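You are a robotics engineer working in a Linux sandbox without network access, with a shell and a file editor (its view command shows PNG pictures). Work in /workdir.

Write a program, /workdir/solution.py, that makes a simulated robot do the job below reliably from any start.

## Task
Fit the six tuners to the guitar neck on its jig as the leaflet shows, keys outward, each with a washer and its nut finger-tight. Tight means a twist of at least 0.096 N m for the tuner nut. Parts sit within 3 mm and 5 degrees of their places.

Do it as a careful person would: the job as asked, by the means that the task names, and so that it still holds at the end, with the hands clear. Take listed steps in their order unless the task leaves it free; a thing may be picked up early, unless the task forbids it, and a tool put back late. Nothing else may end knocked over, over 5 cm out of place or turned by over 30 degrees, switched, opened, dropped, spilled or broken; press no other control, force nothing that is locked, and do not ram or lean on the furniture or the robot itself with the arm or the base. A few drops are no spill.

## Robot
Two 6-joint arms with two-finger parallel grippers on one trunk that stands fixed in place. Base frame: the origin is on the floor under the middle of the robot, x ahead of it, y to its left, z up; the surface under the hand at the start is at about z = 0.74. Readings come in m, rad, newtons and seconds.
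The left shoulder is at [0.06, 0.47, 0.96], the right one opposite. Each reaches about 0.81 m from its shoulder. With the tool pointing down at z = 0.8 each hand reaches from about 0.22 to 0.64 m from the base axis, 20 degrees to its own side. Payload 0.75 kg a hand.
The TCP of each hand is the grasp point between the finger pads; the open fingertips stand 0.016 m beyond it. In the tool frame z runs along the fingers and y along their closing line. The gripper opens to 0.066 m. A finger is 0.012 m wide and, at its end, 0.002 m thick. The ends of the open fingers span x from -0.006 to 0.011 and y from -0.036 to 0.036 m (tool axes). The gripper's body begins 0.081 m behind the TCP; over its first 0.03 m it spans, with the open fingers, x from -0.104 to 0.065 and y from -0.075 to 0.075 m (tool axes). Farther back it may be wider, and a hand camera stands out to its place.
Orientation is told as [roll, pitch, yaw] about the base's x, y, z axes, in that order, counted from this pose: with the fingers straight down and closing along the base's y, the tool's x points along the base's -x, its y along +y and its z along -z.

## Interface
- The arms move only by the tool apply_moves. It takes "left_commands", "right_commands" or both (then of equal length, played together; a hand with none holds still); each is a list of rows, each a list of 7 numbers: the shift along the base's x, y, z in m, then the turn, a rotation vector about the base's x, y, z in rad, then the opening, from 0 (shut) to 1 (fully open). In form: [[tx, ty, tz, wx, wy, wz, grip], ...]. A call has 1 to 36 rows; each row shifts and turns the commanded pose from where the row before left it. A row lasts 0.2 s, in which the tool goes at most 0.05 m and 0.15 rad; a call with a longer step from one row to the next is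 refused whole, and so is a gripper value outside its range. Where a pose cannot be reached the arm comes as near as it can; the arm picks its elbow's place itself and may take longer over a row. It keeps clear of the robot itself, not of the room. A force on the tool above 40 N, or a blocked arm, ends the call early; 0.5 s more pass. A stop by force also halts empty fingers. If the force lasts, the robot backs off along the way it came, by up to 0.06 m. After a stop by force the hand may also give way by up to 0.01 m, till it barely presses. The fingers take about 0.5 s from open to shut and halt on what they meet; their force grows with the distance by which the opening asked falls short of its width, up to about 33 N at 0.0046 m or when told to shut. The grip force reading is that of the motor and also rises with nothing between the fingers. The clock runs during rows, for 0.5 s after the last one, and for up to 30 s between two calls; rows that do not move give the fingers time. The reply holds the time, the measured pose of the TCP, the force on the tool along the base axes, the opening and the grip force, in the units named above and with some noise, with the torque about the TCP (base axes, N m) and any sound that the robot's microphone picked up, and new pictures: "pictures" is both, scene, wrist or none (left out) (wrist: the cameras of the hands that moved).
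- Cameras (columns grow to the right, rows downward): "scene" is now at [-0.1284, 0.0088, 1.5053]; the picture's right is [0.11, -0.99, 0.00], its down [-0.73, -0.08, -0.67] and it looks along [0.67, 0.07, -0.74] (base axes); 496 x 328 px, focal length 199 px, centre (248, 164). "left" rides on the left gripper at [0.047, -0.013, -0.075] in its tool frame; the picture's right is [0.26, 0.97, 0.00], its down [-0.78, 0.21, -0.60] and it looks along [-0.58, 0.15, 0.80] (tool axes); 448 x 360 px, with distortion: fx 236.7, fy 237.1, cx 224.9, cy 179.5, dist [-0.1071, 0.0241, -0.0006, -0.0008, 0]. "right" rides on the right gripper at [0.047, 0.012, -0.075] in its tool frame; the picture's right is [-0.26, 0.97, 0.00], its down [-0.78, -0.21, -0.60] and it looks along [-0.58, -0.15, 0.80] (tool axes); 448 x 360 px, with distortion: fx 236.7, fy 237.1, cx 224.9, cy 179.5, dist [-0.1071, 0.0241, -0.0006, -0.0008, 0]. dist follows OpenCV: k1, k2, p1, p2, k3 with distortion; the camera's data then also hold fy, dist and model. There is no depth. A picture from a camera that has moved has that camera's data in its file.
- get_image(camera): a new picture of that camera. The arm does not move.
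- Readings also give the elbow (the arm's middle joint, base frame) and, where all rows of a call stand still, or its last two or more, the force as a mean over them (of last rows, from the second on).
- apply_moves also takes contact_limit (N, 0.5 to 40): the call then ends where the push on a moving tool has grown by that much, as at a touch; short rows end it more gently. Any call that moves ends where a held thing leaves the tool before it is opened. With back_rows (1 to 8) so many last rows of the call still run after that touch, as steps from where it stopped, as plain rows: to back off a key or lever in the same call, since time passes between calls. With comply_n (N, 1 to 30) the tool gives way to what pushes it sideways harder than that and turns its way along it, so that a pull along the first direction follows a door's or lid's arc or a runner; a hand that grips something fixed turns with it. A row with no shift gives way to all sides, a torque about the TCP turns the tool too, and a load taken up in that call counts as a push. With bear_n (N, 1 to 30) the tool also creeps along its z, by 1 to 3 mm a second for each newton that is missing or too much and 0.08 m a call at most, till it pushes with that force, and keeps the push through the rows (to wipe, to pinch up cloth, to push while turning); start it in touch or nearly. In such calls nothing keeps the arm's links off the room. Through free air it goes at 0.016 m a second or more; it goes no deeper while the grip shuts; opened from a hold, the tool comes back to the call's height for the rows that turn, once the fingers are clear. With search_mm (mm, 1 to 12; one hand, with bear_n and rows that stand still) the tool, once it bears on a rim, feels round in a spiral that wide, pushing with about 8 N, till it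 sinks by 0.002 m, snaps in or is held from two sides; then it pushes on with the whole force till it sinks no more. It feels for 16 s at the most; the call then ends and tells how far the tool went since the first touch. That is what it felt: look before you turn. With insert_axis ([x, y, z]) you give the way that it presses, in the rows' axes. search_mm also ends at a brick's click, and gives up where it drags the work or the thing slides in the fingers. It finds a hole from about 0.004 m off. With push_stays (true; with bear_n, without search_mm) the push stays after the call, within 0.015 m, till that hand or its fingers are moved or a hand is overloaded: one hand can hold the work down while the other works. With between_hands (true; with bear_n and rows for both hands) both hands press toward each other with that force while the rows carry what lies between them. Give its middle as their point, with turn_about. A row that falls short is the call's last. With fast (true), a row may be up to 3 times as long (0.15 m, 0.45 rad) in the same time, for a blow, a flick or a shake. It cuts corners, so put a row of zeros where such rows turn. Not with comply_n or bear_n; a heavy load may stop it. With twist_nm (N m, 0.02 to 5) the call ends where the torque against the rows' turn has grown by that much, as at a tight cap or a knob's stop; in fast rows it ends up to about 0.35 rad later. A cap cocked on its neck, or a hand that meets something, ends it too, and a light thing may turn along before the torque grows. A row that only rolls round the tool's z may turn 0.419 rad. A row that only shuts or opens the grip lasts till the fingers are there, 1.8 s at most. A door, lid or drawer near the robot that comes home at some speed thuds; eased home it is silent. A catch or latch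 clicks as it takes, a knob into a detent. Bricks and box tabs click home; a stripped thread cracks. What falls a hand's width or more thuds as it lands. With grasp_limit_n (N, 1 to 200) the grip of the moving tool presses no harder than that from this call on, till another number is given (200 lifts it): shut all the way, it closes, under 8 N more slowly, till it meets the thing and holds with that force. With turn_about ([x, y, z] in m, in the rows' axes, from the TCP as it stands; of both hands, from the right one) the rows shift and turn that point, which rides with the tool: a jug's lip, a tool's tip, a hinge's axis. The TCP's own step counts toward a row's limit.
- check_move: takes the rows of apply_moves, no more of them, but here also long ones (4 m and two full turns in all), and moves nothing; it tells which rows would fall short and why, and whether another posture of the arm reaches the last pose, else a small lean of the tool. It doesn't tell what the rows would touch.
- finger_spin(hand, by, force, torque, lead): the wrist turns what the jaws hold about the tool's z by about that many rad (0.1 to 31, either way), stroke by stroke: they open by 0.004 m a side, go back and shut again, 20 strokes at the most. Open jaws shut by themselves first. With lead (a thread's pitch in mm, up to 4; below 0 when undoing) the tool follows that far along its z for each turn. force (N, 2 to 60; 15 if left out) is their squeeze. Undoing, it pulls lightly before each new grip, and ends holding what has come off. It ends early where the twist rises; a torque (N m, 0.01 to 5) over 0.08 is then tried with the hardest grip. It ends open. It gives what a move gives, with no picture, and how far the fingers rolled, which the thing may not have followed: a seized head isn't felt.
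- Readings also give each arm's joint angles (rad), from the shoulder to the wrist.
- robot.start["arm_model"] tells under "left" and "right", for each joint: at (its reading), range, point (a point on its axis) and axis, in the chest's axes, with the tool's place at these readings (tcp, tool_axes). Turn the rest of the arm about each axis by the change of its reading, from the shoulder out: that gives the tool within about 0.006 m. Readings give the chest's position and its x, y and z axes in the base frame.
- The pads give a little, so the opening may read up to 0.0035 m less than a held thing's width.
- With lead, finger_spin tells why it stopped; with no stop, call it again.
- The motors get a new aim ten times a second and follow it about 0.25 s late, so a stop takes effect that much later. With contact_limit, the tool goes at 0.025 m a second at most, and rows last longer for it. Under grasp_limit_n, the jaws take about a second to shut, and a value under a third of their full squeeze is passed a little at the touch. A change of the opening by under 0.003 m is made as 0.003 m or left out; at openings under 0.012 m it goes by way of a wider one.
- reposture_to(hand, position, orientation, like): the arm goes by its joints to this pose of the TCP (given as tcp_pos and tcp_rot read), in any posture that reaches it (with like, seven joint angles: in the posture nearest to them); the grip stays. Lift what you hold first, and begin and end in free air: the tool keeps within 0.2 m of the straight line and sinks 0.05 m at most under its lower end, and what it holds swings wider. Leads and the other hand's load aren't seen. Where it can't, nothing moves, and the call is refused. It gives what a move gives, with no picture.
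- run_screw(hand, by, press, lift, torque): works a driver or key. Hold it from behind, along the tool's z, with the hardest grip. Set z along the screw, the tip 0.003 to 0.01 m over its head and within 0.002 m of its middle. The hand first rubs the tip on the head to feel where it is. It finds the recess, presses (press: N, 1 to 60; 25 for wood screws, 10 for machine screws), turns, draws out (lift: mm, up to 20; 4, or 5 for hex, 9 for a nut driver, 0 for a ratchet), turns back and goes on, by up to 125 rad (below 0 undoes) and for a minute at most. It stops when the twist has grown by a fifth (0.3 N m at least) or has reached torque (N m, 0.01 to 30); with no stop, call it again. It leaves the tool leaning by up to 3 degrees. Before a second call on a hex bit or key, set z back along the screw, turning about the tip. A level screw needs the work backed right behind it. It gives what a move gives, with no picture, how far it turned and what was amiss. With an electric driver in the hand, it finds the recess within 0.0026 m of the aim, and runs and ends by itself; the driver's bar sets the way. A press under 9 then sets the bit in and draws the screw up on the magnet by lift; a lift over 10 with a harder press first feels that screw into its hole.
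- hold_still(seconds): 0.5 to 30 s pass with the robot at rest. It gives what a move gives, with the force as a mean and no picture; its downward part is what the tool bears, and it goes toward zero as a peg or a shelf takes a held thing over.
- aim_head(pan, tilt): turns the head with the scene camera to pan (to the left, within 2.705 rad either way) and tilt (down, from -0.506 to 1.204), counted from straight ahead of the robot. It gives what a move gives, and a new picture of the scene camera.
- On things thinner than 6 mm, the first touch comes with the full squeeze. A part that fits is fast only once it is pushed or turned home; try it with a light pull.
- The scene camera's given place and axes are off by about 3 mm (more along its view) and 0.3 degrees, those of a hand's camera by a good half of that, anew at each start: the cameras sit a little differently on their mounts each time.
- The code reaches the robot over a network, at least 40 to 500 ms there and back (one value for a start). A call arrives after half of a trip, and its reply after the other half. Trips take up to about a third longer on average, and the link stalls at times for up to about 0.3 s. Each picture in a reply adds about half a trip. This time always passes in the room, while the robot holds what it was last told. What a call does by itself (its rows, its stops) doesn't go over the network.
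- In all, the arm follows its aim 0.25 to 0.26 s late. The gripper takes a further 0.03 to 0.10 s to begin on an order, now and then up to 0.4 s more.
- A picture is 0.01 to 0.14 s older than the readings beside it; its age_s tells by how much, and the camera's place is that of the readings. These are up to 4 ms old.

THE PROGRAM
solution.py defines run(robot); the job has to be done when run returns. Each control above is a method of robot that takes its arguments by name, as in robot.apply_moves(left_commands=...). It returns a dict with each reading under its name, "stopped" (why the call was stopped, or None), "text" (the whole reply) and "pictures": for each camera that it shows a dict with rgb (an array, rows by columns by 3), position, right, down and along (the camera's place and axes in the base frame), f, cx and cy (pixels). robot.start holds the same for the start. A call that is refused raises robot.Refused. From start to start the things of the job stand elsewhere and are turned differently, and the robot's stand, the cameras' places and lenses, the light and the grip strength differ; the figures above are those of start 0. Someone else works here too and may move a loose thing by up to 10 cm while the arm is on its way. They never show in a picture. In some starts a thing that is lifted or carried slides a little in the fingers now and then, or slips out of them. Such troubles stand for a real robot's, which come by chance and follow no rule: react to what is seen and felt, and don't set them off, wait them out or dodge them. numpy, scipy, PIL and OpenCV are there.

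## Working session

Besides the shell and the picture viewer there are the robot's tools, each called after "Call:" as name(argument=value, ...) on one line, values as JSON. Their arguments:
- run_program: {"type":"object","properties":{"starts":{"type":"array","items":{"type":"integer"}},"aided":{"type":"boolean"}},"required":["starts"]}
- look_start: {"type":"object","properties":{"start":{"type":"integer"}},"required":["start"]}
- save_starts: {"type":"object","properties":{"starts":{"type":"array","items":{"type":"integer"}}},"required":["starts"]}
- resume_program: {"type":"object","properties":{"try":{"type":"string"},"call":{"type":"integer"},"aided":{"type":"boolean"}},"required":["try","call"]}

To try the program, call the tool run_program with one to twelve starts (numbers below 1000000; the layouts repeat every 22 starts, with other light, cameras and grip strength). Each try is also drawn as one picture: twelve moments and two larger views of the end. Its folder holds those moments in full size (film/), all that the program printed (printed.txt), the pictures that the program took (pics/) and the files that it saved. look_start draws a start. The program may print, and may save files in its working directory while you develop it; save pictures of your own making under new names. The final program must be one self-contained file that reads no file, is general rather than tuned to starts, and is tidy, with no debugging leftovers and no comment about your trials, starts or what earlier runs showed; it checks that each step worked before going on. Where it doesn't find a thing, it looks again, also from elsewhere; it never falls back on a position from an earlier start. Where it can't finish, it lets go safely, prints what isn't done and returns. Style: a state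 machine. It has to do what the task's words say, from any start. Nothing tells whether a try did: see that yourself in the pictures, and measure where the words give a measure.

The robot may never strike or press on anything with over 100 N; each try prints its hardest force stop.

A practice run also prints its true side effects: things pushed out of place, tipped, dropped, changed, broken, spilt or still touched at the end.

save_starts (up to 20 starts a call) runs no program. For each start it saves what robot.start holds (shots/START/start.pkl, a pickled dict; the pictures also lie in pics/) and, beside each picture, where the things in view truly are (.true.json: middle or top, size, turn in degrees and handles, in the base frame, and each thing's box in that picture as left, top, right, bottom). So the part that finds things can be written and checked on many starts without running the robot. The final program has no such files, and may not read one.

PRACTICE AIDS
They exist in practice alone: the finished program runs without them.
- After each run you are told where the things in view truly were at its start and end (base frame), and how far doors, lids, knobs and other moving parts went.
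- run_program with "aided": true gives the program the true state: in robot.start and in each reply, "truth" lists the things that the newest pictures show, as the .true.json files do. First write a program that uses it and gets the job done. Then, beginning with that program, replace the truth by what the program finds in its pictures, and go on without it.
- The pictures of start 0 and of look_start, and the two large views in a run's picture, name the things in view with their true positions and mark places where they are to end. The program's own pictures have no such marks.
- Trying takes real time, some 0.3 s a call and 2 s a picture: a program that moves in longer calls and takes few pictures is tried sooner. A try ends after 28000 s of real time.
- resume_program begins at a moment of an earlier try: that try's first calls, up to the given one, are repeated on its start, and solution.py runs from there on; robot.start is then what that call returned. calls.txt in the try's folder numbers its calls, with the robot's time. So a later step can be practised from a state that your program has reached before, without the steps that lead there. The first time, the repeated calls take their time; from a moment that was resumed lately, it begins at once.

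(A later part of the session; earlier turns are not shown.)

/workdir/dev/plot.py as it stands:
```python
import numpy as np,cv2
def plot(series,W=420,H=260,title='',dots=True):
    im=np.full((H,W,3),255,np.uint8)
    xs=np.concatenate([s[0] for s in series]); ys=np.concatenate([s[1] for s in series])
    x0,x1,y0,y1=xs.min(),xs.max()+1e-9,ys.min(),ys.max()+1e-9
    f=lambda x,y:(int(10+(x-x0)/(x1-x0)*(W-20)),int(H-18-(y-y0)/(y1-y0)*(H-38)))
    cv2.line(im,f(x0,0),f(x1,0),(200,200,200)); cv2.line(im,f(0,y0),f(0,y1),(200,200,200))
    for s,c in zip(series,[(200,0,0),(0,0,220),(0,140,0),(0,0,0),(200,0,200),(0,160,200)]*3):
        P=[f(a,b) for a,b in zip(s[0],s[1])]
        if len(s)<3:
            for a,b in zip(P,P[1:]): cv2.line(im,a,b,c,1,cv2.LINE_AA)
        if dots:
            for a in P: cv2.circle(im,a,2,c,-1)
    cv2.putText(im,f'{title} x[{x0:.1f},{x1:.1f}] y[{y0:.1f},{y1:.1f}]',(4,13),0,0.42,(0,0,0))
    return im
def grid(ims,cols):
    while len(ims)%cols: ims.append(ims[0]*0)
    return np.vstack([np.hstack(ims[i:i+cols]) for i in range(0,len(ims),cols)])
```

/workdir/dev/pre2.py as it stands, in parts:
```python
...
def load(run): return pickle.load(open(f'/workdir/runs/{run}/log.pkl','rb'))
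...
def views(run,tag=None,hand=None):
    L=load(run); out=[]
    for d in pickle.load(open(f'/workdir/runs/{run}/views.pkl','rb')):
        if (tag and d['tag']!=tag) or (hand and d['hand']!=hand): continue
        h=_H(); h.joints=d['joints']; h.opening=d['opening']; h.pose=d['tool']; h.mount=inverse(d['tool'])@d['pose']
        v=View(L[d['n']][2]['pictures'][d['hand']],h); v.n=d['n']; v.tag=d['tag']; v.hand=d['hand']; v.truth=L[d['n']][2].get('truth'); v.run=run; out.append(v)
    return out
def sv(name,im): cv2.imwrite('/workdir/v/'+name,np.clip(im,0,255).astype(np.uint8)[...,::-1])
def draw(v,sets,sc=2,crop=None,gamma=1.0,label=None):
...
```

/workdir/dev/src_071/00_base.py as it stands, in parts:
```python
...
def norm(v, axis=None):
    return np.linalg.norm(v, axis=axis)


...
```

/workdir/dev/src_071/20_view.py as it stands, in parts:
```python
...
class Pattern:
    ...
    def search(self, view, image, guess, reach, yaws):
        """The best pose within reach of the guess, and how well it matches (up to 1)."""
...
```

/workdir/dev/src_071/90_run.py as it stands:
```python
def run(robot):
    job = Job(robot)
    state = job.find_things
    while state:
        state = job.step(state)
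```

```bash
cd /workdir/dev; cat src/76_nuts.py; grep -n "" ../runs/071_start147/out.txt | awk -F'[][]' '/^[0-9]+:==/{n=$2} n>=1330 && n<1500' | cut -c1-170 | head -70
```

```text
    # ------------------------------------------------------------ turning a nut down

    def stroke_plans(self, seat, opening, gap):
        """(cost, hand, lean, lowest yaw, span) for each way of swinging the open jaws round the nut."""
        shape, obstacles = Shape(opening), self.room.obstacles(apart_from=seat)
        yaws = np.arange(0, 360, 5) * DEG
        plans = []
        for lean in STROKE_LEANS:
            poses = np.array([tips_at(place(seat, UP * LOWEST_TIPS), yaw, lean) for yaw in yaws])
            free = np.array([shape.clearance(T, obstacles) > gap for T in poses])
            for hand in self.hands:
                margins = np.where(free, np.minimum(hand.margin(poses), hand.margin(raised(poses, 0.025))), -1)
                for flats in range(1, 6):
                    worst = np.min([np.roll(margins, -k) for k in range(12 * flats + 3)], axis=0)
                    if worst.max() > 0.01:
                        cost = 1 / flats + lean ** 2 + 0.05 / (0.03 + worst.max())
                        plans.append((cost, hand, lean, yaws[worst.argmax()], flats * FLAT + 10 * DEG))
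        return plans

    def plan_strokes(self):
        """Choose the hand and lean that give long strokes well within the arm's range."""
        seat = self.room.seat(self.seat)
        for self.stroke_opening, gap in STROKE_OPENINGS_AND_GAPS:
            plans = self.stroke_plans(seat, self.stroke_opening, gap)
            if plans:
                break
        else:
            raise Trouble("no hand can turn a nut")
        cost, self.hand, self.lean, self.yaw, self.span = min(plans, key=lambda plan: plan[0])
        trace("strokes", self.hand.name, "lean", self.lean / DEG, "from", self.yaw / DEG, "span", self.span / DEG, "cost %.2f" % cost, self.stroke_opening)
        self.foot, self.resisted = seat[:3, 3], 0
        hand = self.take(self.hand)
        hand.grip = 0.045 / FULL_OPENING
        hand.travel(self.stroke_pose(self.stroke_start(), 0.016))
        return self.check_nut

    def stroke_start(self):
        """The first yaw of the range at which the pads meet two flats."""
        return self.yaw + self.span - (self.yaw + self.span - self.phase) % FLAT

    def stroke_level(self):
        return max(self.nut_top - 0.0046, LOWEST_TIPS)

    def stroke_pose(self, yaw, lift=0.0):
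        return tips_at(self.foot + UP * (self.stroke_level() + lift), yaw, self.lean)

    def arc(self, start, end, lifts, step=7.6 * DEG):
        count = int(abs(end - start) / step) + 1
        return [self.stroke_pose(start + (end - start) * k, np.interp(k, np.linspace(0, 1, len(lifts)), lifts))
                for k in np.arange(1, count + 1) / count]

    def check_nut(self):
        """See how far down its thread the nut is, and where its flats are."""
        room, hand = self.room, self.hand
        view = hand.look()
        self.foot = self.see_posts(view, self.seat)
        fit = find_nut(view, self.foot, self.phase + FLAT / 2, self.nut_top)
        trace("nut", fit.count, round(fit.share, 2), (fit.pose[:3, 3] - self.foot) * 1e3, round(wrap(yaw_of(fit.pose) - self.phase - FLAT / 2, FLAT) / DEG), "expected %.1f" % (self.nut_top * 1e3), [(t['centre'], t['tilt']) for t in truths(self.robot, 'tuner nut') if norm(t['centre'][:2] - self.foot[:2]) < 0.02])
        if not has_nut(view, self.foot, fit):
            room.nuts.remove(self.seat)
            self.last_held = self.foot[:2]
            return self.search_ring
        top, phase = fit.pose[2, 3] - self.foot[2], yaw_of(fit.pose) - FLAT / 2
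        self.nut_top = np.clip(top if abs(top - self.nut_top) > 3.2 * MM else self.nut_top, TIGHT_NUT_TOP, LOOSE_NUT_TOP)
        is_down = self.nut_top < TIGHT_NUT_TOP + 0.7 * MM
        if self.resisted > (2 if is_down else 6) and abs(wrap(phase - self.seen_phase, FLAT)) < 12 * DEG:
            room.tight.append(self.seat)
            if top < TIGHT_NUT_TOP - 1.2 * MM and fit.share > 0.75:
                print("Not done: a nut has gone down too far, so its washer is missing.")
            return self.next_step
        self.phase = self.seen_phase = phase
        hand.grip = self.stroke_opening / FULL_OPENING
        hand.follow(self.arc(self.hand_yaw(), self.stroke_start(), [0.016, 0.006]))
        return self.grip_nut

    def hand_yaw(self):
        middle = self.yaw + self.span / 2
        return middle + wrap(heading(self.hand.pose) - middle)

    def grip_nut(self):
        """Shut on two flats. Fingertips that are too low would squeeze the washer out, and moving
        the jaws shakes the arm, so the height is checked once they have been narrowed.
        """
        hand, goal = self.hand, self.stroke_pose(self.stroke_start())
        n = self.robot.n
        for k in range(10):
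            hand.settle(goal, PAD, across=1.3 * MM, height=0.6 * MM if self.nut_top < 0.036 else 1.2 * MM, angle=4 * DEG)
            hand.set_opening((0.02, 0.0235)[k % 2])
            error = hand.error(goal, PAD)
            if LOWEST_TIPS - 0.0006 < self.stroke_level() - error[2] < max(self.nut_top, TIGHT_NUT_TOP) - 0.0026 and norm(error[:2]) < 0.003:
                break
        else:
            return self.leave_nut
        self.anchor = hand.pose
        with suppress(Lost):
            hand.set_opening(0, grasp_limit_n=8)
        if hand.opening < 2 * HOLE_RADIUS:
            self.nut_top = max(self.nut_top - 0.002, TIGHT_NUT_TOP)
        trace("top %.2f" % (self.nut_top * 1e3), "yaw %.0f" % (self.hand_yaw() / DEG), k, self.robot.n - n, hand.error(goal, PAD) * 1e3, "op %.1f" % (hand.opening * 1e3), "h %.2f %.2f" % ((self.stroke_level() - error[2] - WASHER_TOP) * 1e3, (self.stroke_level() - hand.error(goal, PAD)[2] - WASHER_TOP) * 1e3))
        return self.turn_nut if abs(hand.opening - NUT_WIDTH) < 0.001 else self.leave_nut

    def turn_nut(self):
        """One clockwise stroke, bit by bit where the thread nears its end.

        Once the nut has resisted, short, slow and harder strokes follow. It must resist one of them
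        with the full twist, or else prise the jaws apart in two.
        """
        hand, start, trial = self.hand, self.stroke_start(), self.resisted > 0
        end = max(self.yaw, start - 28 * DEG) if trial else self.yaw
        gripped = min(-self.hand.error(self.stroke_pose(start), PAD)[2], 0)
        pressed = gripped - np.interp(self.nut_top, [0.036, 0.039], [0, 0.002])
        path = [self.anchor] + self.arc(start, end, [pressed, pressed, pressed, gripped], (2.5 if trial else 7.6) * DEG)
        free_turns = (self.nut_top - TIGHT_NUT_TOP) / THREAD_PITCH - 0.6
        count = 6 if trial else max(int(free_turns * 360 / 7.6), 4)
        twisted = prised = slipped = False
        while len(path) > 1 and not (twisted or prised or slipped):
            try:
                twisted = hand.follow(path[1:count + 1], since=path[0], twist_nm=TIGHT_TWIST if trial else SNUG_TWIST,
                                      grasp_limit_n=FULL_GRIP if trial else STROKE_GRIP)["stopped"]
            except Lost:
                prised = True
            path, count = path[min(count, len(path) - 1):], 6 if trial else 4
            prised = prised or hand.opening > PRISED_OPENING or apart(hand.pose, path[0]) > 0.006
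            slipped = hand.opening < NUT_WIDTH - 0.002
        self.phase = self.hand_yaw()
        self.nut_top -= (start - self.phase) / (2 * np.pi) * THREAD_PITCH
        trace("     turned %.0f" % ((start - self.phase) / DEG), hand.error(path[0], PAD) * 1e3, "op %.1f" % (hand.opening * 1e3), hand.reply[hand.name + "_moment"][2], [(t['centre'][2], t['yaw']) for t in truths(self.robot, 'tuner nut') if norm(t['centre'][:2] - self.foot[:2]) < 0.02], "RESISTED" if twisted or prised else "", "trial" if trial else "", "TW" if twisted else "", "SLIP" if slipped else "")
        self.resisted = self.resisted + (2 if trial and twisted else 1) if (twisted or prised) and not slipped else 0
        if self.resisted or slipped or self.nut_top < TIGHT_NUT_TOP - 1.5 * THREAD_PITCH:
            return self.leave_nut
        hand.set_opening(self.stroke_opening)
        hand.follow(self.arc(self.phase, self.stroke_start(), [0.002, 0.002, 0.0005]), since=path[0])
        return self.grip_nut

    def leave_nut(self):
        hand = self.hand
        hand.set_opening(self.stroke_opening)
        hand.go(self.stroke_pose(self.hand_yaw(), 0.016), 0.008)
        hand.set_opening(0.045)
        return self.check_nut

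664:== put_ring_off [1336]
665:== search_ring [1336]
666:  posts 187 0.55 [-0.89 -0.11 -0.09]
667:washer 1.00
668:loose nut 0.42 [556.61  83.17 758.3 ]
669:tilted 67 0.86 [567.44  85.54 758.78] 83 4
670:tilted 68 0.87 [561.98  85.07 759.  ] 93 179
671:out of reach [565.13  85.04 759.14]
672:tilted 67 0.87 [533.85  53.49 784.93] 95 1
673:tilted 28 0.42 [532.76  65.15 786.33] 69 -98
674:out of reach [530.71  53.41 785.19]
675:relocate 1.0 [ 0.07 -0.02 -0.66] -0.03480727263846844
676:loose nut 0.33 [554.58 137.8  758.3 ]
677:tilted 62 0.79 [560.62 135.48 759.1 ] 105 -179
678:tilted 76 0.97 [562.76 126.91 759.16] 93 179
679:tilted 67 0.86 [531.75  91.37 784.92] 97 -179
680:tilted 68 0.87 [531.86  99.18 784.8 ] 95 -179
681:found nut [535.    99.23 785.06] False True
682:== choose_ring [1352]
683:relocate 1.0 [ 0.01 -0.23 -0.96] -0.04168981394395102
684:plan nut 0 left [535.    99.23] lean 0 yaws -7 310 cost 1.45 flat [330.    54.17]
685:== pick_ring [1355]
686:  shut 3 [0.54 1.08 0.63] op 0.0 []
687:== put_ring_off [1366]
688:== search_ring [1366]
689:  posts 202 0.59 [-0.69  0.31 -0.23]
690:washer 1.00
691:loose nut 0.42 [556.92  83.09 758.3 ]
692:tilted 66 0.85 [561.53  84.5  758.79] 96 179
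693:tilted 69 0.88 [561.82  87.83 758.8 ] 95 179
694:out of reach [564.96  87.78 759.06]
695:tilted 27 0.41 [529.44  71.54 785.04] 96 -1
696:relocate 1.0 [ 0.1  -0.18 -0.86] 0.10604355733062788
697:tilted 66 0.85 [532.    91.33 785.14] 96 -180
698:tilted 69 0.88 [531.37 106.97 784.96] 96 -180
699:found nut [534.51 106.98 785.28] False True
700:== choose_ring [1378]
701:relocate 1.0 [ 0.31  0.33 -0.5 ] -0.01585742496309997
702:plan nut 0 left [534.51 106.98] lean 0 yaws -172 310 cost 1.93 flat [330.    54.17]
703:== pick_ring [1381]
704:  shut 3 [-0.46 -2.26 -0.14] op 0.0 []
705:== put_ring_off [1390]
706:== search_ring [1390]
707:  posts 164 0.61 [ 0.29 -0.31 -0.23]
708:washer 0.84
709:loose nut 0.27 [554.67 137.58 758.3 ]
710:tilted 62 0.79 [552.73 143.92 759.05] 95 -90
711:tilted 66 0.85 [553.17 146.15 760.32] 82 -90
712:out of reach [553.16 149.27 759.85]
713:tilted 64 0.82 [531.89 110.32 784.89] 95 -180
714:tilted 69 0.88 [532.11 109.85 785.05] 93 -180
715:relocate 1.0 [-0.15 -0.01 -0.66] -0.027469793087737143
716:loose nut 0.28 [554.08 138.27 758.3 ]
717:tilted 61 0.78 [550.52 144.36 759.03] 97 -91
718:tilted 68 0.87 [568.83 129.97 758.4 ] 83 2
719:tilted 62 0.79 [531.13  89.75 785.05] 97 -179
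720:tilted 67 0.86 [532.25  91.48 785.16] 93 -179
721:found nut [535.4   91.51 785.33] False True
722:== choose_ring [1406]
723:relocate 1.0 [-0.04  0.11 -0.83] -0.12151183832107432
724:plan nut 0 left [535.4   91.51] lean 12 yaws 1 250 cost 2.76 flat [300.    83.33]
725:== pick_ring [1409]
726:  shut 4 [ 0.56  1.25 -0.13] op 0.5 []
727:== put_ring_off [1421]
728:== search_ring [1421]
729:  posts 192 0.56 [-1.01 -0.32 -0.12]
730:washer 1.00
731:loose nut 0.38 [556.8   83.64 758.3 ]
732:tilted 70 0.9 [567.77  80.75 759.09] 82 5
733:tilted 74 0.95 [562.34  88.69 758.76] 91 180
```

```bash
cd /workdir/dev; grep -n "" ../runs/071_start147/out.txt | awk -F'[][]' '/^[0-9]+:==/{n=$2} n>=975 && n<1100' | cut -c1-170 | head -60; cat > aa5.py <<'E'
from pre2 import *
L=load('071_start147')
seen={}
for n in range(900,len(L)):
    for t in L[n][2].get('truth') or []:
        if t['name'] in('fibre washer','tuner nut'):
            k=(t['name'],*np.round(np.array(t['centre'])/0.004).astype(int))
            if k not in seen: seen[k]=1; print(n,t['name'],t['centre'],t['tilt'])
E
python3 aa5.py | tail -32
```

```text
439:== next_step [975]
440:== choose_ring [975]
441:relocate 1.0 [-2.09  1.6  -0.69] -0.9314807762827065
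442:plan nut 4 right [ 590.22 -202.73] lean 30 yaws 179 210 cost 2.26 peg 
443:== pick_ring [978]
444:near 64 0.89 [-0.12 -0.93 -0.15] [-0.01 -0.46 -0.95]
445:  shut 6 [-0.49 -0.65  0.39] op 13.8 []
446:  lifted [ 0.5  -0.48  8.11] op 13.8 [] []
447:== place_ring [990]
448:in hand 36 0.78 [ 0.39 -0.02  0.34] [13.18 -3.98 -1.21] [([0.519, 0.031, 0.807], 1)]
449:  posts 81 0.55 [-0.52 -0.25 -0.25]
450:in hand 33 0.72 [-0.03  0.14 -0.01] [-1.39  0.01  1.11] [([0.518, 0.03, 0.802], 0)]
451:  posts 76 0.52 [-0.54 -0.34 -0.23]
452:  settled [ 0.18 -0.23  0.12]
453:  down to 0.4 op 13.8
454:== plan_strokes [1046]
455:strokes left lean -22.0 from 280.0 span 70.0 cost 1.43 0.03
456:== check_nut [1048]
457:  posts 144 0.62 [ 0.23  0.3  -0.28]
458:nut 27 0.43 [-0.06  1.82 39.76] -6 expected 40.2 [([0.525, 0.038, 0.785], 90)]
459:washer 0.78
460:== search_ring [1049]
461:  posts 152 0.58 [-0.4   0.66 -0.28]
462:washer 1.00
463:loose nut 0.37 [525.2   38.47 784.3 ]
464:tilted 66 0.85 [531.93  41.56 785.14] 96 -179
465:tilted 63 0.81 [533.84  39.93 784.97] 86 -179
466:out of reach [535.06  41.6  785.44]
467:tilted 64 0.82 [531.83  51.84 784.85] 95 -179
468:tilted 32 0.58 [526.28  73.25 784.92] 90 86
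469:out of reach [534.96  51.9  785.15]
470:relocate 0.99 [ 0.18  0.92 -1.2 ] 0.2784463568022531
471:loose nut 0.42 [524.24  37.63 784.3 ]
472:tilted 67 0.86 [531.69  39.44 784.9 ] 95 -180
473:tilted 70 0.9 [533.27  51.67 785.09] 86 -179
474:found nut [536.41  51.7  784.86] False True
475:== choose_ring [1064]
476:relocate 1.0 [-0.39 -1.68 -0.44] -0.19354518652463232
477:plan nut 2 left [536.41  51.7 ] lean 12 yaws 1 290 cost 3.37 flat [330.   141.67]
478:== pick_ring [1066]
479:  shut 4 [0.38 0.16 0.95] op 0.0 []
480:== put_ring_off [1075]
481:== search_ring [1075]
482:  posts 165 0.55 [-0.37  0.1   0.07]
483:washer 1.00
484:loose nut 0.31 [555.26 135.04 758.3 ]
485:tilted 63 0.81 [561.45 132.19 759.03] 96 -179
486:tilted 78 1.0 [568.54 126.72 758.72] 84 1
487:found nut [565.4  126.68 758.41] False True
488:== choose_ring [1080]
489:relocate 1.0 [-0.18  1.4  -1.01] 0.1966649946189661
490:plan nut 0 left [565.4  126.68] lean -48 yaws 9 20 cost 9.22 flat [360.    83.33]
491:== pick_ring [1083]
492:  shut 6 [ 0.14 -0.36  1.03] op 0.0 []
493:== put_ring_off [1095]
494:== search_ring [1095]
495:  posts 187 0.54 [-0.58  0.25 -0.5 ]
496:washer 1.00
497:tilted 39 0.56 [526.9   37.85 786.45] 86 -145
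498:relocate 1.0 [ 0.72  0.23 -0.8 ] 0.0005772507922495369
978 tuner nut [0.525, -0.2, 0.763] 0
980 tuner nut [0.559, -0.2, 0.763] 0
988 tuner nut [0.526, -0.2, 0.763] 0
995 tuner nut [0.519, 0.031, 0.807] 1
996 tuner nut [0.517, 0.027, 0.797] 1
998 tuner nut [0.518, 0.029, 0.801] 1
999 tuner nut [0.518, 0.03, 0.803] 0
1002 tuner nut [0.517, 0.029, 0.8] 1
1004 tuner nut [0.518, 0.03, 0.802] 0
1008 tuner nut [0.517, 0.03, 0.801] 1
1019 tuner nut [0.517, 0.03, 0.797] 0
1020 tuner nut [0.519, 0.03, 0.793] 1
1021 tuner nut [0.518, 0.029, 0.79] 0
1022 tuner nut [0.518, 0.028, 0.789] 0
1029 fibre washer [0.518, 0.104, 0.783] 28
1032 tuner nut [0.517, 0.031, 0.793] 1
1044 tuner nut [0.523, 0.032, 0.801] 0
1045 tuner nut [0.525, 0.038, 0.785] 90
1313 fibre washer [0.517, 0.104, 0.779] 1
1486 tuner nut [0.526, 0.038, 0.785] 90
1493 tuner nut [0.527, 0.032, 0.786] 62
1494 tuner nut [0.529, 0.036, 0.785] 90
1581 tuner nut [0.594, -0.164, 0.763] 0
1594 tuner nut [0.56, -0.164, 0.763] 0
1633 tuner nut [0.554, 0.047, 0.755] 0
1686 tuner nut [0.555, -0.167, 0.763] 0
1686 tuner nut [0.587, -0.169, 0.763] 0
1706 tuner nut [0.554, -0.201, 0.763] 0
1726 tuner nut [0.52, -0.2, 0.763] 0
1757 fibre washer [0.518, 0.067, 0.779] 0
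1924 tuner nut [0.554, -0.166, 0.763] 0
1924 tuner nut [0.586, -0.167, 0.763] 0
```

```bash
cd /workdir/dev; python3 lg.py 071_start147 1008 1048 right "tuner nut" 2>&1 | cut -c1-200; sed -n 120,273p src/10_hand.py
```

```text
1008 1 0.7 2.2 -2.1 | p 505.7 31.7 812.6 r -0.9 31.0 -151.6 op 13.8 F -8 -12 0 | 517 30 801 t1 y-59.0
1009 1 5.8 -4.1 -1.1 | p 507.3 32.3 815.1 r -1.1 31.2 -151.6 op 13.8 F -12 -14 1 | 519 30 804 t0 y-59.0
1010 1 -6.5 2.9 1.8 | p 507.7 31.8 814.6 r -1.0 31.3 -151.8 op 13.8 F 9 10 -0 | 519 30 803 t0 y-59.0
1011 1 -0.6 0.1 0.1 | p 506.6 32.7 814.7 r -1.0 31.3 -151.7 op 13.8 F 8 7 -1 | 518 31 803 t0 y-59.0
1012 1 5.3 -4.7 1.5 | p 505.9 31.3 811.9 r -1.0 31.0 -151.6 op 13.8 F 10 14 -2 | 517 29 800 t1 y-59.0
1013 1 1.3 1.2 -1.7 | p 506.3 30.9 812.3 r -1.0 30.9 -151.5 op 13.8 F -10 -11 0 | 518 29 801 t1 y-59.0
1014 1 -5.2 4.6 -2.3 | p 506.7 31.6 813.2 r -1.0 31.2 -151.7 op 13.8 F -4 -6 1 | 518 30 802 t0 y-59.0
1015 1 0.7 -0.2 -2.2 | p 506.5 32.5 813.7 r -1.0 31.3 -151.7 op 13.8 F -5 -8 2 | 518 31 802 t0 y-59.0
1016 1 3.5 -5.3 2.7 | p 506.5 32.9 813.4 r -1.2 31.4 -151.7 op 13.8 F 7 10 -1 | 518 31 802 t0 y-59.0
1017 1 0.0 -0.6 -1.6 | p 506.9 31.6 810.9 r -1.2 31.3 -151.7 op 13.8 F 8 11 -2 | 518 30 799 t0 y-59.0
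1018 1 -5.8 4.0 -5.6 | p 506.8 32.0 809.9 r -1.2 31.6 -151.9 op 13.8 F 6 7 1 | 518 30 798 t0 y-59.0
1019 1 3.8 -3.6 -1.6 | p 505.8 32.1 808.1 r -1.3 31.6 -151.8 op 13.8 F 1 3 1 | 517 30 797 t0 y-59.0
1020 1 1.0 -2.4 -10.0 | p 507.3 31.9 804.3 r -1.6 32.1 -151.8 op 13.8 F 2 2 3 | 519 30 793 t1 y-59.0
1021 1 -6.2 4.7 -0.9 | p 506.3 30.7 801.5 r -1.3 32.0 -151.9 op 13.8 F 3 4 3 | 518 29 790 t0 y-59.0
1022 1 1.6 3.5 5.5 | p 506.4 30.2 800.1 r -1.0 31.3 -152.2 op 13.8 F -11 -16 2 | 518 28 789 t0 y-60.0
1023 1 0.0 1.2 1.7 | p 506.5 30.4 800.2 r -0.9 31.1 -152.3 op 13.8 F -13 -17 2 | 518 28 789 t1 y-60.0
1024 1 0.0 1.2 2.1 | p 506.6 30.7 800.6 r -0.9 30.9 -152.3 op 13.8 F -13 -18 0 | 518 29 789 t1 y-60.0
1025 1 -0.1 1.1 2.2 | p 506.7 32.5 803.9 r -0.9 31.0 -152.3 op 13.8 F -10 -15 2 | 518 30 793 t0 y-60.0
1026 1 4.8 -5.6 4.0 | p 506.7 32.9 804.8 r -0.9 30.9 -151.7 op 13.8 F -2 0 -1 | 518 31 793 t0 y-59.0
1027 1 0.1 -0.6 -0.5 | p 506.8 33.0 804.8 r -1.0 30.9 -151.8 op 13.8 F 10 13 -3 | 518 31 793 t0 y-59.0
1028 1 0.0 -0.6 -0.1 | p 506.8 32.9 804.7 r -1.0 30.9 -151.8 op 13.8 F 8 12 -2 | 518 31 793 t0 y-59.0
1029 1 -0.1 -0.5 -0.3 | p 506.8 30.5 800.7 r -0.8 30.7 -151.7 op 13.8 F 12 15 -5 | 518 28 789 t1 y-59.0
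1030 1 -4.7 6.1 -2.8 | p 506.4 30.8 801.4 r -0.7 30.8 -151.8 op 13.8 F -7 -11 -1 | 518 29 790 t1 y-60.0
1031 1 -0.1 0.7 -0.1 | p 506.5 30.9 801.7 r -0.6 30.8 -151.8 op 13.8 F -7 -11 -1 | 518 29 790 t1 y-60.0
1032 1 -0.1 0.6 0.1 | p 505.9 32.8 804.0 r -0.7 31.0 -151.7 op 13.8 F -9 -14 1 | 517 31 793 t1 y-59.0
1033 1 4.7 -5.9 2.5 | p 506.6 33.0 804.1 r -0.9 31.1 -151.8 op 13.8 F 10 14 -2 | 518 31 793 t0 y-59.0
1034 1 0.1 -0.5 1.4 | p 506.4 32.6 803.5 r -0.9 30.9 -151.7 op 13.8 F 11 13 -2 | 518 31 792 t0 y-59.0
1035 1 0.3 -0.4 3.2 | p 505.4 32.0 802.4 r -0.8 30.7 -151.6 op 13.8 F 8 10 -3 | 517 30 791 t1 y-59.0
1036 1 1.5 0.9 -7.1 | p 505.9 32.3 802.8 r -1.0 30.8 -151.6 op 13.8 F -4 -4 -1 | 517 30 791 t0 y-59.0
1037 1 0.4 -0.3 1.2 | p 506.6 32.6 803.8 r -1.0 31.0 -151.6 op 13.8 F -10 -11 -0 | 518 31 792 t0 y-59.0
1038 1 -0.9 -1.4 2.3 | p 506.3 32.4 802.8 r -1.0 30.9 -151.6 op 13.8 F 11 14 -2 | 518 30 791 t0 y-59.0
1039 1 0.2 -0.3 1.6 | p 506.3 32.2 802.8 r -1.0 30.9 -151.6 op 13.8 F 10 15 -4 | 518 30 791 t0 y-59.0
1040 1 0.2 -0.2 -1.5 | p 506.4 32.3 802.8 r -1.0 30.9 -151.6 op 13.8 F 11 14 -3 | 518 30 791 t0 y-59.0
1041 1 0.1 -0.2 1.4 | p 506.4 32.2 802.9 r -1.0 30.9 -151.6 op 13.8 F 9 12 -4 | 518 30 791 t0 y-59.0
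1042 1 0.1 -0.2 -1.0 | p 506.4 32.1 802.9 r -1.0 30.9 -151.6 op 13.8 F 9 14 -4 | 518 30 791 t0 y-59.0
1043 1 0.0 -0.5 -3.0 | p 507.4 30.6 801.3 r -1.0 30.9 -151.6 op 13.8 F 10 13 -2 | 519 28 790 t0 y-59.0
1044 1 4.7 3.2 3.3 | p 511.7 34.3 812.6 r -1.2 31.5 -151.6 op 13.8 F -14 -17 2 | 523 32 801 t0 y-59.0
1045 1 0.0 0.0 0.0 | p 512.1 35.4 813.3 r -1.5 31.6 -151.8 op 20.7 F -4 -4 2 | 525 38 785 t90 y-39.0
1046 2 4.7 5.7 43.2 | p 514.9 38.7 833.9 r -1.3 31.7 -151.1 op 20.7 F -1 0 -6 |
1047 33 -214.4 -565.5 99.1 | p 307.2 -520.6 963.9 r -1.7 0.2 -2.3 op 20.7 F 2 -0 -2 |
1048 apply_moves  | p 306.2 -521.3 964.8 r -1.6 0.2 -2.7 op 20.7 F 4 -0 -1 |
            q, aim = target, new
        return rows

    def follow(self, poses, pace=1.0, since=None, **options):
        reply = self.send(self.rows_through(poses, pace, since), **options)
        self.aim = self.joints + self.slack
        return reply

    def go(self, goal, step=0.02, **options):
        """Go to the goal in a straight line."""
        return self.follow(between(self.pose, goal, step) or [goal], **options)

    def allows(self, T):
        """Whether the robot would let the tool go from here to the pose."""
        aim, new = self.aim_for(self.joints, self.slack), self.aim_for(self.joints_for(T), 0)
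        row = [*(new - aim)[:3, 3], *rotvec(new[:3, :3] @ aim[:3, :3].T), self.grip]
        return "short" not in self.robot.check_move(**{self.name + "_commands": [np.round(row, 4).tolist()]})["text"]

    def swing(self, start, goal):
        """Poses from start to goal: the wrist goes straight and the hand's joints turn evenly."""
        a, b = self.joints_for(start), self.joints_for(goal)
        wrists = [T[:3, 3] - WRIST_TO_TCP * T[:3, 2] for T in (start, goal)]
        count = int(max(norm(goal[:3, 3] - start[:3, 3]) / 0.035, (norm((b - a)[3:]) + abs(b[0] - a[0])) / 0.125)) + 1
        poses = []
        for k in np.arange(1, count + 1) / count:
            T = self.pose_at(a + (b - a) * k)
            T[:3, 3] = wrists[0] + (wrists[1] - wrists[0]) * k + WRIST_TO_TCP * T[:3, 2]
            T[2, 3] = start[2, 3] + (goal[2, 3] - start[2, 3]) * k
            poses.append(T)
        return poses

    def keep_off(self, T, height):
        """The pose lifted over the height and over the robot's stand, and drawn back from the leaflet."""
        T = raised(T, max(height - OPEN_HAND.lowest(T), 0))
        if self.leaflet is not None:
            x, y, z = place(inverse(self.leaflet) @ T, OPEN_HAND.corners).T
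            depth = (x - LEAFLET_SLOPE * z + 0.02)[(np.abs(y) < LEAFLET_SIZE[0] + 0.03) & (z < LEAFLET_SIZE[1] + 0.03)]
            T = moved(T, -self.leaflet[:3, 0] * depth.max(initial=0))
        x, _, z = place(T, OPEN_HAND.corners).T
        return raised(T, (STAND_TOP + 0.02 - z[x < STAND_FRONT + 0.02]).max(initial=0))

    def travel(self, goal, height=CLEAR_LEVEL, **options):
        """Rise until the gripper is over the height, cross over and come down on the goal."""
        here = self.pose
        top, over = self.keep_off(here, height), self.keep_off(goal, height)
        poses = between(here, top) + [self.keep_off(T, height) for T in self.swing(top, over)] + between(over, goal, 0.012)
        return self.follow(poses, **options)

    def point_jacobian(self, held):
        J = self.jacobian(self.joints)
        return J[:3] + np.cross(J[3:].T, self.pose[:3, :3] @ held).T

    def give(self, held):
        """The matrix that turns a force on the tool-frame point into how far the soft joints let it yield."""
        J = self.point_jacobian(held)
        return J / STIFFNESS @ J.T

    def nudge(self, shift, held):
        """One small straight step, sized so that the tool-frame point `held` moves by `shift` in spite of friction."""
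        q, to_point = self.joints, self.point_jacobian(held)
        to_joints, limit = np.linalg.inv(self.jacobian(q))[:, :3], self.friction(q) * 0.92

        def motion(step):
            lead = self.slack + to_joints @ step
            return lead - np.clip(lead, -limit, limit) * (1 - CREEP)

        step = np.array(shift, float)
        for _ in range(80):
            step += 0.6 * (shift - to_point @ motion(step))
        step = np.round(step * min(1, 0.03 / max(norm(step), 1e-9)), 4)
        lead, expected = self.slack + to_joints @ step, motion(step)
        self.send([[*step, 0, 0, 0, self.grip]])
        self.aim = self.aim + to_joints @ step
        self.slack = np.clip(lead - 0.65 * expected - 0.35 * (self.joints - q), -limit, limit)

    def lead(self, shift, held, way):
        """Aim so far beyond the tool-frame point, on top of what friction takes when it goes its way."""
        q, to_joints = self.joints, np.linalg.inv(self.jacobian(self.joints))[:, :3]
        friction = self.friction(q) * 0.92 * np.clip(to_joints @ way * 10, -1, 1)
        step = np.round(shift + self.point_jacobian(held) @ (friction - self.slack), 4)
        parts = int(norm(step) / 0.012) + 1
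        self.send([[*step / parts, 0, 0, 0, self.grip]] * parts)
        self.aim = self.aim + to_joints @ step
        self.slack = self.slack + to_joints @ step - (self.joints - q)

    def press(self, force, held, way):
        """Going its way, the tool-frame point is to push on what it meets with about this force."""
        self.lead(self.give(held) @ force, held, way)

    def touch_down(self, goal, held, beyond):
        """Sink over the goal until the tool-frame point will go no lower, or is so far beyond it; gives the height left."""
        stalls = 0
        for _ in range(25):
            error = self.error(goal, held)
            if stalls >= (2 if error[2] > -0.0025 else 4) or error[2] > beyond:
                break
            self.lead(np.r_[0.6 * error[:2], -0.003 - 0.002 * stalls], held, -UP)
            stalls = stalls + 1 if self.error(goal, held)[2] - error[2] < MM else 0
        trace("    down", _, -self.error(goal, held) * 1e3, stalls)
        return -self.error(goal, held)[2]

    def ease(self):
        """Stop pushing, so that the arm won't spring away when it lets go."""
        self.slack = self.aim - self.joints
        self.lead(np.zeros(3), PAD, np.zeros(3))

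    def error(self, goal, held):
        return place(goal, held) - place(self.pose, held)

    def settle(self, goal, held=(0, 0, 0), across=0.4 * MM, height=0.8 * MM, angle=0.7 * DEG, tries=14):
        """Bring the tool-frame point `held` to where the goal pose has it."""
        for _ in range(3):
            if angle_between(goal, self.pose) > angle:
                self.go(goal)
        for _ in range(tries):
            e = self.error(goal, held)
            if norm(e[:2]) < across and abs(e[2]) < height:
                return True
            if abs(e[2]) < height / 2:
                e[2] = 0
            self.nudge(e * 0.9, held)
        return False

    def kneel(self, goal, gap):
        """Rest the fingertips lightly on the surface that lies about so far under the goal, allowing for their skid."""
        aim = goal
        for _ in range(5):
            self.settle(aim, PAD, across=0.7 * MM, height=1.5 * MM, angle=np.pi, tries=8)
            self.touch_down(raised(aim, -gap), PAD, 0.005)
            self.press(-UP * 0.4, PAD, -UP)
            error = self.error(raised(goal, -gap), PAD)
            if (np.abs(error @ rot_z(heading(goal))) < [1.5 * MM, 2.5 * MM, 2.5 * MM]).all():
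                break
            aim = moved(goal, np.clip((aim - goal)[:3, 3] + 0.6 * error, -0.004, 0.004) * [1, 1, 0])

    def straddle(self, goal, width):
        """Settle with the jaws narrowed round a part. Moving them shakes the joints, so the place is checked after that."""
        for k in range(8):
            self.settle(goal, PAD, across=0.5 * MM, height=0.7 * MM, angle=1.5 * DEG if k == 0 else np.pi, tries=8)
            self.set_opening(width + (0.0045, 0.008)[k % 2])
            if (np.abs(self.error(goal, PAD) @ rot_z(heading(goal))) < [1.8 * MM, 0.6 * MM, 1.5 * MM]).all():
                break

    def set_opening(self, width, **options):
        self.grip = float(np.clip(width / FULL_OPENING, 0, 1))
        return self.send([[0, 0, 0, 0, 0, 0, self.grip]], **options)

    def look(self):
        """A picture from the hand camera, with the camera's calibrated pose."""
        picture = self.robot.get_image(camera=self.name)["pictures"][self.name]
        self.joints = self.backward(camera_pose(picture) @ inverse(self.given_mount))
        return View(picture, self)
```

```bash
cd /workdir/dev; cat > aa4.py <<'E'
from pre2 import *
vs=[v for v in views('071_start147') if 1049<v.n<1082]
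print([(v.n,v.tag) for v in vs])
c=[0.53,0.06,0.783]
P=np.array([[531.93,41.56,785.14],[531.83,51.84,784.85],[561.45,132.19,759.03],[568.54,126.72,758.72]])*1e-3
ims=[draw(v,[P],2,crop=(c,100),gamma=0.8) for v in vs[:8]]
while len(ims)<8: ims.append(ims[0]*0)
sv('a.png',np.vstack([np.hstack(ims[:4]),np.hstack(ims[4:])]))
E
python3 aa4.py; sed -n 76,154p src/20_view.py
```

```text
[(1052, 'search_ring'), (1054, 'search_ring'), (1057, 'search_ring'), (1060, 'search_ring'), (1062, 'search_ring'), (1064, 'search_ring'), (1066, 'choose_ring'), (1069, 'pick_ring'), (1077, 'search_ring'), (1080, 'search_ring')]
        return np.where(self.open_at(uv), sample(image, uv), np.nan)


class Edges:
    """Points on a thing's outline, across which a grey image brightens along `normals`, or a colour image changes."""

    def __init__(self, image, points, tangents, normals, step, weight=1.0, check=None):
        self.image, self.points, self.tangents, self.normals = image, points, tangents, normals
        self.step, self.weight, self.check = step, weight, check

    def measure(self, view, T, radius):
        """Search the picture across each projected point for the edge; gives the hits."""
        uv = view.project(place(T, self.points))
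        along = unit(view.project(place(T, self.points + self.tangents * 1e-4)) - uv)
        across = along[:, ::-1] * [1, -1]
        outward = view.project(place(T, self.points + self.normals * 1e-4)) - uv
        across *= np.sign((outward * across).sum(1))[:, None]
        offsets = np.arange(-radius - 1.5, radius + 1.51, 0.5)
        profile = sample(self.image, uv[:, None] + across[:, None] * offsets[:, None])
        rise = profile[:, 4:] - profile[:, :-4]
        rise = np.nan_to_num(norm(rise, 2) if rise.ndim == 3 else rise, nan=-999)
        best = np.clip(rise.argmax(1), 1, rise.shape[1] - 2)
        before, peak, after = (rise[np.arange(len(rise)), best + k] for k in (-1, 0, 1))
        offset = offsets[best + 2] + 0.25 * (before - after) / np.minimum(before - 2 * peak + after, -1e-6)
        good = (peak > self.step) & (peak >= np.maximum(before, after)) & (np.minimum(before, after) > -900)
        hits = uv + across * np.where(good, offset, 0)[:, None]
        visible = view.open_at(uv)
        good &= visible & view.open_at(hits)
        if self.check:
            good &= self.check(hits, across)
        return self.points[good], hits[good], across[good], np.full(good.sum(), self.weight), visible.sum()


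class Fit:
    """The pose at which a thing's outline matches a picture, near a guess with the given spread along `axes`."""

    def __init__(self, view, outline, guess, spread, radii=(6, 4, 2.5, 1.5), axes=np.eye(3)):
        x = np.zeros(6)

        def pose(x):
            return frame(rot(axes @ x[3:]) @ guess[:3, :3], guess[:3, 3] + axes @ x[:3])

        def misses(x):
            return ((view.project(place(pose(x), points)) - hits) * across).sum(1)

        for radius in radii:
            found = [edges.measure(view, pose(x), radius) for edges in outline(view, pose(x))]
            points, hits, across, weights = (np.concatenate([f[k] for f in found]) for k in range(4))
            scale = max(0.4, radius / 4)
            for _ in range(4):
                miss = misses(x)
                J = np.stack([(misses(x + 1e-6 * e) - miss) / 1e-6 for e in np.eye(6)], 1)
                w = weights / (1 + (miss / scale) ** 2) / (2 * scale) ** 2
                information = J.T @ (J * w[:, None])
                x = x - np.linalg.solve(information + np.diag(spread ** -2), J.T @ (w * miss) + x / spread ** 2)
        self.pose = pose(x)
        self.count = int((np.abs(misses(x)) < 0.8).sum())
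        self.share = self.count / max(sum(f[4] for f in found), 1)


def best_fit(view, outline, guesses, freedom, axes=np.eye(3)):
    return max((Fit(view, outline, guess, freedom, (3, 2, 1.5, 1.5), axes) for guess in guesses), key=lambda fit: fit.count)


def around(guess, reach, step=1.5 * MM):
    """The guess shifted level over a round grid."""
    shifts = lattice(*[np.arange(-(reach // step), reach // step + 1) * step] * 2, [0])
    return [moved(guess, shift) for shift in shifts if norm(shift) < reach + step / 2]


def spread(across, height, tilt, yaw):
    return np.array([across * MM, across * MM, height * MM, tilt * DEG, tilt * DEG, yaw * DEG])


def facing(view, T, points, normals):
    """Which of the upright walls under these points the camera sees."""
    return ((place(inverse(T), view.eye) - points) * normals).sum(1) > 0
```

View /workdir/v/a.png

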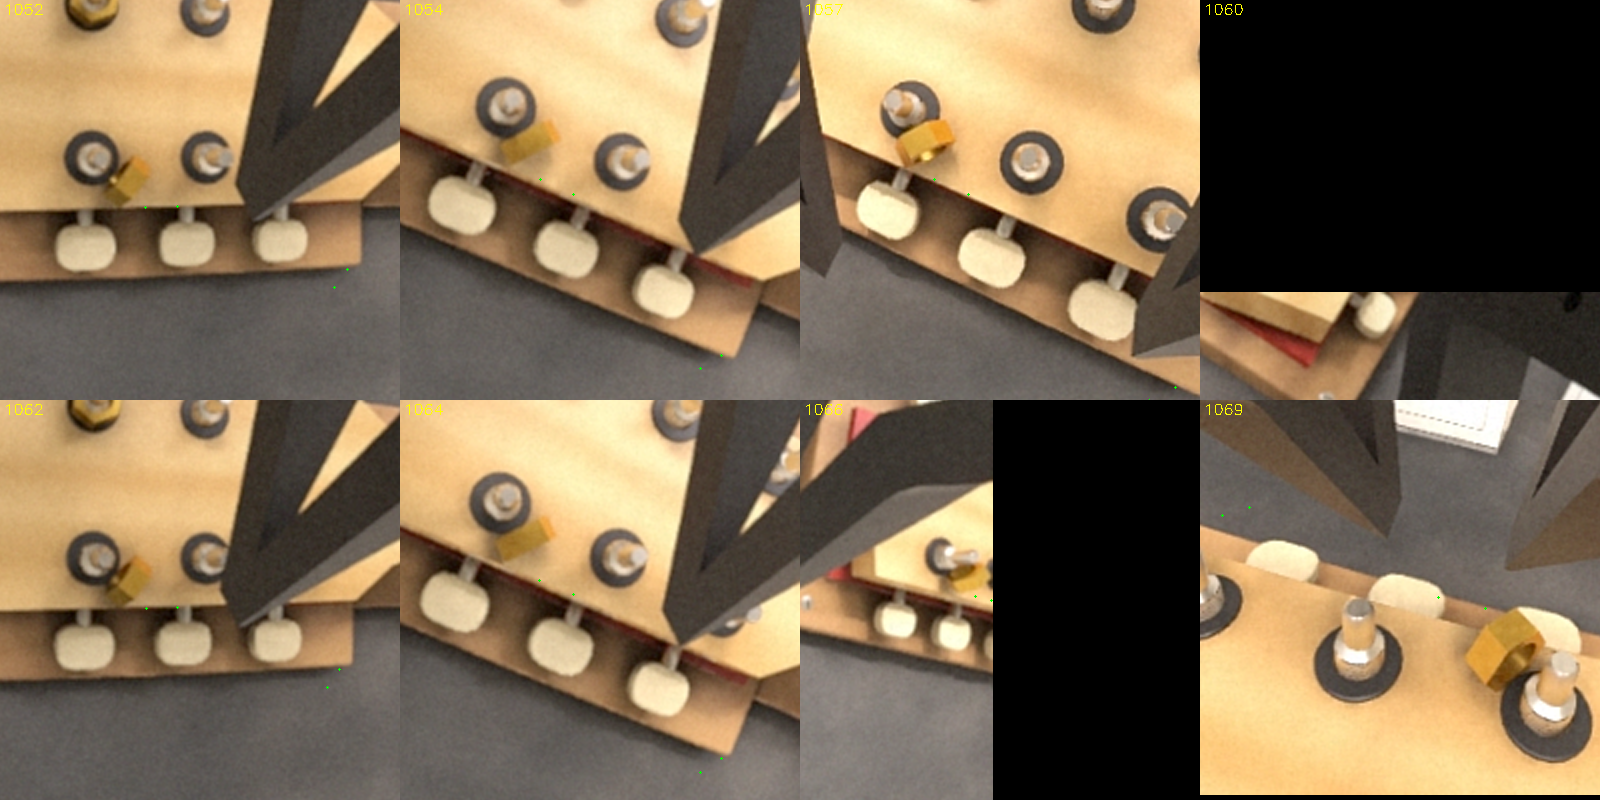

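```bash
cd /workdir/dev; cat > aa6.py <<'E'
import re,glob,os
from collections import Counter
C=Counter(); 
for f in sorted(glob.glob('/workdir/runs/0[5-7]*/out.txt')):
    T=open(f).read().split('\n'); run=f.split('/')[-2]
    if int(run[:3])<55: continue
    st=None; lean=None; prev=None
    for i,l in enumerate(T):
        m=re.match(r'plan washer.*lean (-?\d+)',l)
        if m: lean=int(m[1])
        m=re.match(r'after (\d) (\[.*\])',l)
        if m:
            k=int(m[1]); t=eval(m[2]); s='gone' if not t else 'cocked' if t[0][1]>10 else 'flat'
            nxt=next((x.split()[1] for x in T[i:] if x.startswith('==')),None)
            if k==0: C['land',lean,s]+=1; C['first',s,nxt]+=1
            else:
                C['press',prev,s]+=1
                if s=='gone': print(run,i,lean)
            prev=s
for k in sorted(C,key=str): print(k,C[k])
E
python3 aa6.py
```

```text
071_start140 305 30
('first', 'cocked', 'next_step') 13
('first', 'cocked', 'press_washer') 10
('first', 'cocked', 'search_ring') 1
('first', 'flat', 'next_step') 112
('first', 'flat', 'press_washer') 1
('first', 'flat', None) 2
('land', -12, 'cocked') 1
('land', -12, 'flat') 29
('land', -22, 'cocked') 1
('land', -22, 'flat') 5
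('land', -36, 'cocked') 1
('land', -36, 'flat') 5
('land', -41, 'flat') 1
('land', -45, 'cocked') 1
('land', -45, 'flat') 3
('land', -48, 'flat') 1
('land', 0, 'cocked') 1
('land', 0, 'flat') 17
('land', 12, 'cocked') 3
('land', 12, 'flat') 13
('land', 22, 'cocked') 6
('land', 22, 'flat') 19
('land', 30, 'cocked') 10
('land', 30, 'flat') 22
('press', 'cocked', 'flat') 9
('press', 'cocked', 'gone') 1
('press', 'flat', 'flat') 5
```

```bash
cd /workdir/dev; cat > aa7.py <<'E'
from pre2 import *
import re
for f in sorted(glob.glob('/workdir/runs/071*/out.txt')+glob.glob('/workdir/runs/067*/out.txt')):
    run=f.split('/')[-2]; T=open(f).read().split('\n'); L=load(run); row=[]
    for i,l in enumerate(T):
        if l.startswith('  down to'):
            n=int(re.search(r'\[(\d+)\]',T[i+1])[1])
            # find the opening call
            hs=[h for h in ('left','right') if h+'_commands' in L[n][1]]
            if not hs: continue
            h=hs[0]; k=n
            while L[k-1][2][h+'_opening']>0.016: k-=1
            P=[np.array(L[j][2][h+'_tcp_pos']) for j in (k-2,k-1,k)]
            nut=P[0]
            w=[t for j in range(k-25,k) for t in L[j][2].get('truth') or [] if t['name']=='fibre washer' and norm(np.array(t['centre'][:2])-nut[:2])<0.019]
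            j=next(j for j in range(i,len(T)) if T[j].startswith('nut '))
            m=re.search(r'\(\[([-\d., ]+)\], (\d+)\)',T[j])
            row.append('%.1f/%.1f,%.1f w%s n%s'%((P[1]-P[0])[2]*1e3,norm((P[1]-P[0])[:2])*1e3,(P[2]-P[1])[2]*1e3,w[0]['tilt'] if w else '?',(m[1].split(', ')[2][3:]+'t'+m[2]) if m else '?'))
    print(run[:3],run[9:],' | '.join(row))
E
python3 aa7.py
```

```text
067 110 -0.5/0.5,-0.3 w0 n89t0 | -1.3/0.3,-0.1 w0 n89t0 | -0.6/0.1,-0.8 w0 n89t0 | -0.8/0.6,-0.2 w0 n89t0 | -0.4/0.5,-3.0 w0 n? | -0.1/0.1,1.0 w0 n89t0
067 111 -0.2/0.0,-0.1 w0 n89t0 | -1.1/0.5,-0.1 w0 n89t0 | -2.4/0.8,0.7 w0 n89t0 | -1.9/0.3,-0.2 w0 n89t0 | -1.8/0.5,0.4 w0 n? | -0.3/0.2,0.1 w0 n89t0
067 112 -0.3/0.5,-1.3 w0 n89t0 | -0.1/0.1,0.3 w0 n89t0 | 0.0/0.3,-4.1 w0 n? | -1.9/0.8,-0.6 w0 n? | -0.1/0.4,0.0 w0 n89t0 | -0.1/0.1,0.5 w0 n89t0 | -2.0/0.4,0.2 w0 n?
067 113 -1.0/0.1,0.1 w0 n89t0 | -1.7/0.3,0.2 w0 n89t0 | -1.6/0.2,0.3 w0 n89t0 | -0.8/0.5,-0.1 w0 n? | -1.7/0.4,-0.2 w1 n89t0 | -2.4/1.2,-0.2 w0 n89t0
067 117 -2.3/1.2,-0.8 w0 n89t0 | -1.8/0.5,-1.4 w0 n? | -1.8/1.3,-0.3 w0 n89t0 | -1.1/0.2,-0.1 w0 n89t0 | -1.4/0.3,0.2 w0 n89t0 | -0.6/0.2,-1.6 w0 n89t0
067 119 -1.8/0.7,-0.4 w0 n89t0 | -0.2/0.0,-0.2 w0 n89t0 | -0.4/0.4,-1.4 w0 n89t0 | -0.2/0.3,-0.3 w0 n89t0 | -0.1/0.1,-1.8 w0 n? | -1.7/0.6,-0.1 w0 n89t0
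067 121 -1.6/1.2,-0.1 w0 n89t0 | -2.1/0.8,0.1 w0 n89t0 | -0.6/0.3,-0.1 w0 n89t0 | -1.1/0.8,-0.3 w0 n89t0 | -1.0/0.8,-1.0 w0 n89t0 | -1.6/1.1,0.0 w0 n89t0
067 123 
067 126 -0.8/1.0,-0.2 w0 n89t0 | -1.6/2.0,0.0 w0 n89t0 | -0.6/2.0,0.0 w0 n89t0 | -0.2/0.1,-1.2 w0 n89t0 | -1.5/1.9,-0.2 w0 n89t0 | -1.1/0.4,-1.5 w0 n89t0
067 127 -0.8/0.4,-0.7 w0 n89t0 | -1.1/0.6,0.0 w0 n89t0 | -1.2/1.3,-0.1 w0 n89t0 | -1.4/1.0,-0.1 w0 n? | -1.7/1.5,-0.1 w0 n? | -1.5/0.3,0.1 w0 n89t0
067 20 -1.0/0.4,-1.1 w0 n89t0 | -2.6/1.0,-0.2 w0 n89t0 | 0.0/0.1,-1.2 w0 n89t0 | -0.3/0.7,-1.0 w0 n89t0 | -0.4/2.8,-0.8 w0 n89t0 | -2.1/0.5,-0.1 w0 n89t0
067 21 0.0/0.1,-1.4 w1 n89t0 | -0.3/0.3,-1.8 w0 n89t0 | -0.4/1.9,-5.1 w0 n89t0 | -3.1/2.5,-1.7 w0 n89t0 | -1.6/1.0,-0.2 w0 n? | -2.8/0.6,-0.2 w0 n89t0
071 133 2.1/2.6,0.4 w0 n89t0 | 0.0/0.0,-0.2 w0 n89t0 | 0.1/1.0,-0.1 w0 n? | 7.2/2.7,-0.1 w0 n? | 0.1/0.1,0.7 w0 n? | 1.3/0.3,0.0 w0 n89t0
071 136 3.8/0.8,0.0 w0 n89t0 | 0.4/0.4,1.2 w0 n89t0 | 0.6/0.7,1.3 w0 n89t0 | 2.7/0.6,1.2 w0 n89t0 | 0.0/0.1,0.7 w0 n89t0 | 0.1/0.4,0.2 w0 n89t0
071 137 2.2/0.6,1.1 w0 n89t0 | 1.6/0.3,0.4 w0 n? | 1.4/0.9,0.3 w0 n89t0 | 2.4/0.1,-0.3 w0 n? | 3.5/0.4,1.4 w0 n? | 2.5/0.4,0.8 w0 n89t0
071 138 1.6/0.6,3.8 w0 n89t0 | 3.4/0.4,0.9 w0 n89t0 | 2.4/0.2,3.2 w0 n89t0 | 4.3/1.5,0.5 w0 n89t0 | 4.2/1.6,2.1 w0 n89t0 | 0.7/0.5,3.5 w0 n89t0
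071 140 
071 142 0.3/0.2,0.9 w0 n89t0 | 7.0/2.3,1.3 w0 n89t0 | 0.5/0.7,2.1 w0 n89t0 | 8.1/2.6,0.6 w0 n89t0 | 0.1/0.0,1.5 w0 n89t0 | 5.6/3.0,1.1 w0 n89t0
071 143 
071 144 0.9/0.3,0.5 w0 n89t0 | 4.0/1.8,0.2 w0 n89t0 | 0.5/1.8,3.4 w0 n89t0 | 5.6/2.1,0.4 w0 n89t0 | 0.0/0.9,3.3 w0 n89t0 | 1.1/0.4,0.2 w0 n?
071 146 -0.5/0.6,1.5 w0 n89t0 | 0.3/0.9,-0.5 w0 n89t0 | 1.4/1.0,0.0 w0 n89t0 | 8.1/2.2,0.8 w0 n89t0 | 2.0/0.7,2.9 w0 n89t0 | -0.7/1.5,6.0 w0 n89t0
071 147 0.0/0.3,-0.2 w1 n89t0 | 11.3/5.7,0.7 w0 n85t90
071 150 1.0/0.8,2.0 w0 n89t0 | 2.3/0.2,0.3 w0 n89t0 | 0.7/0.4,1.2 w0 n89t0 | 1.4/0.6,2.1 w0 n89t0 | 1.3/0.1,0.6 w0 n89t0 | 2.6/1.3,2.4 w0 n89t0
071 151 2.5/0.3,2.3 w0 n89t0 | 0.2/0.4,2.8 w0 n89t0 | 1.6/1.0,0.1 w0 n89t0 | -0.1/1.4,3.5 w0 n89t0 | 2.5/0.7,1.1 w0 n89t0 | 1.0/1.0,4.5 w0 n89t0
```

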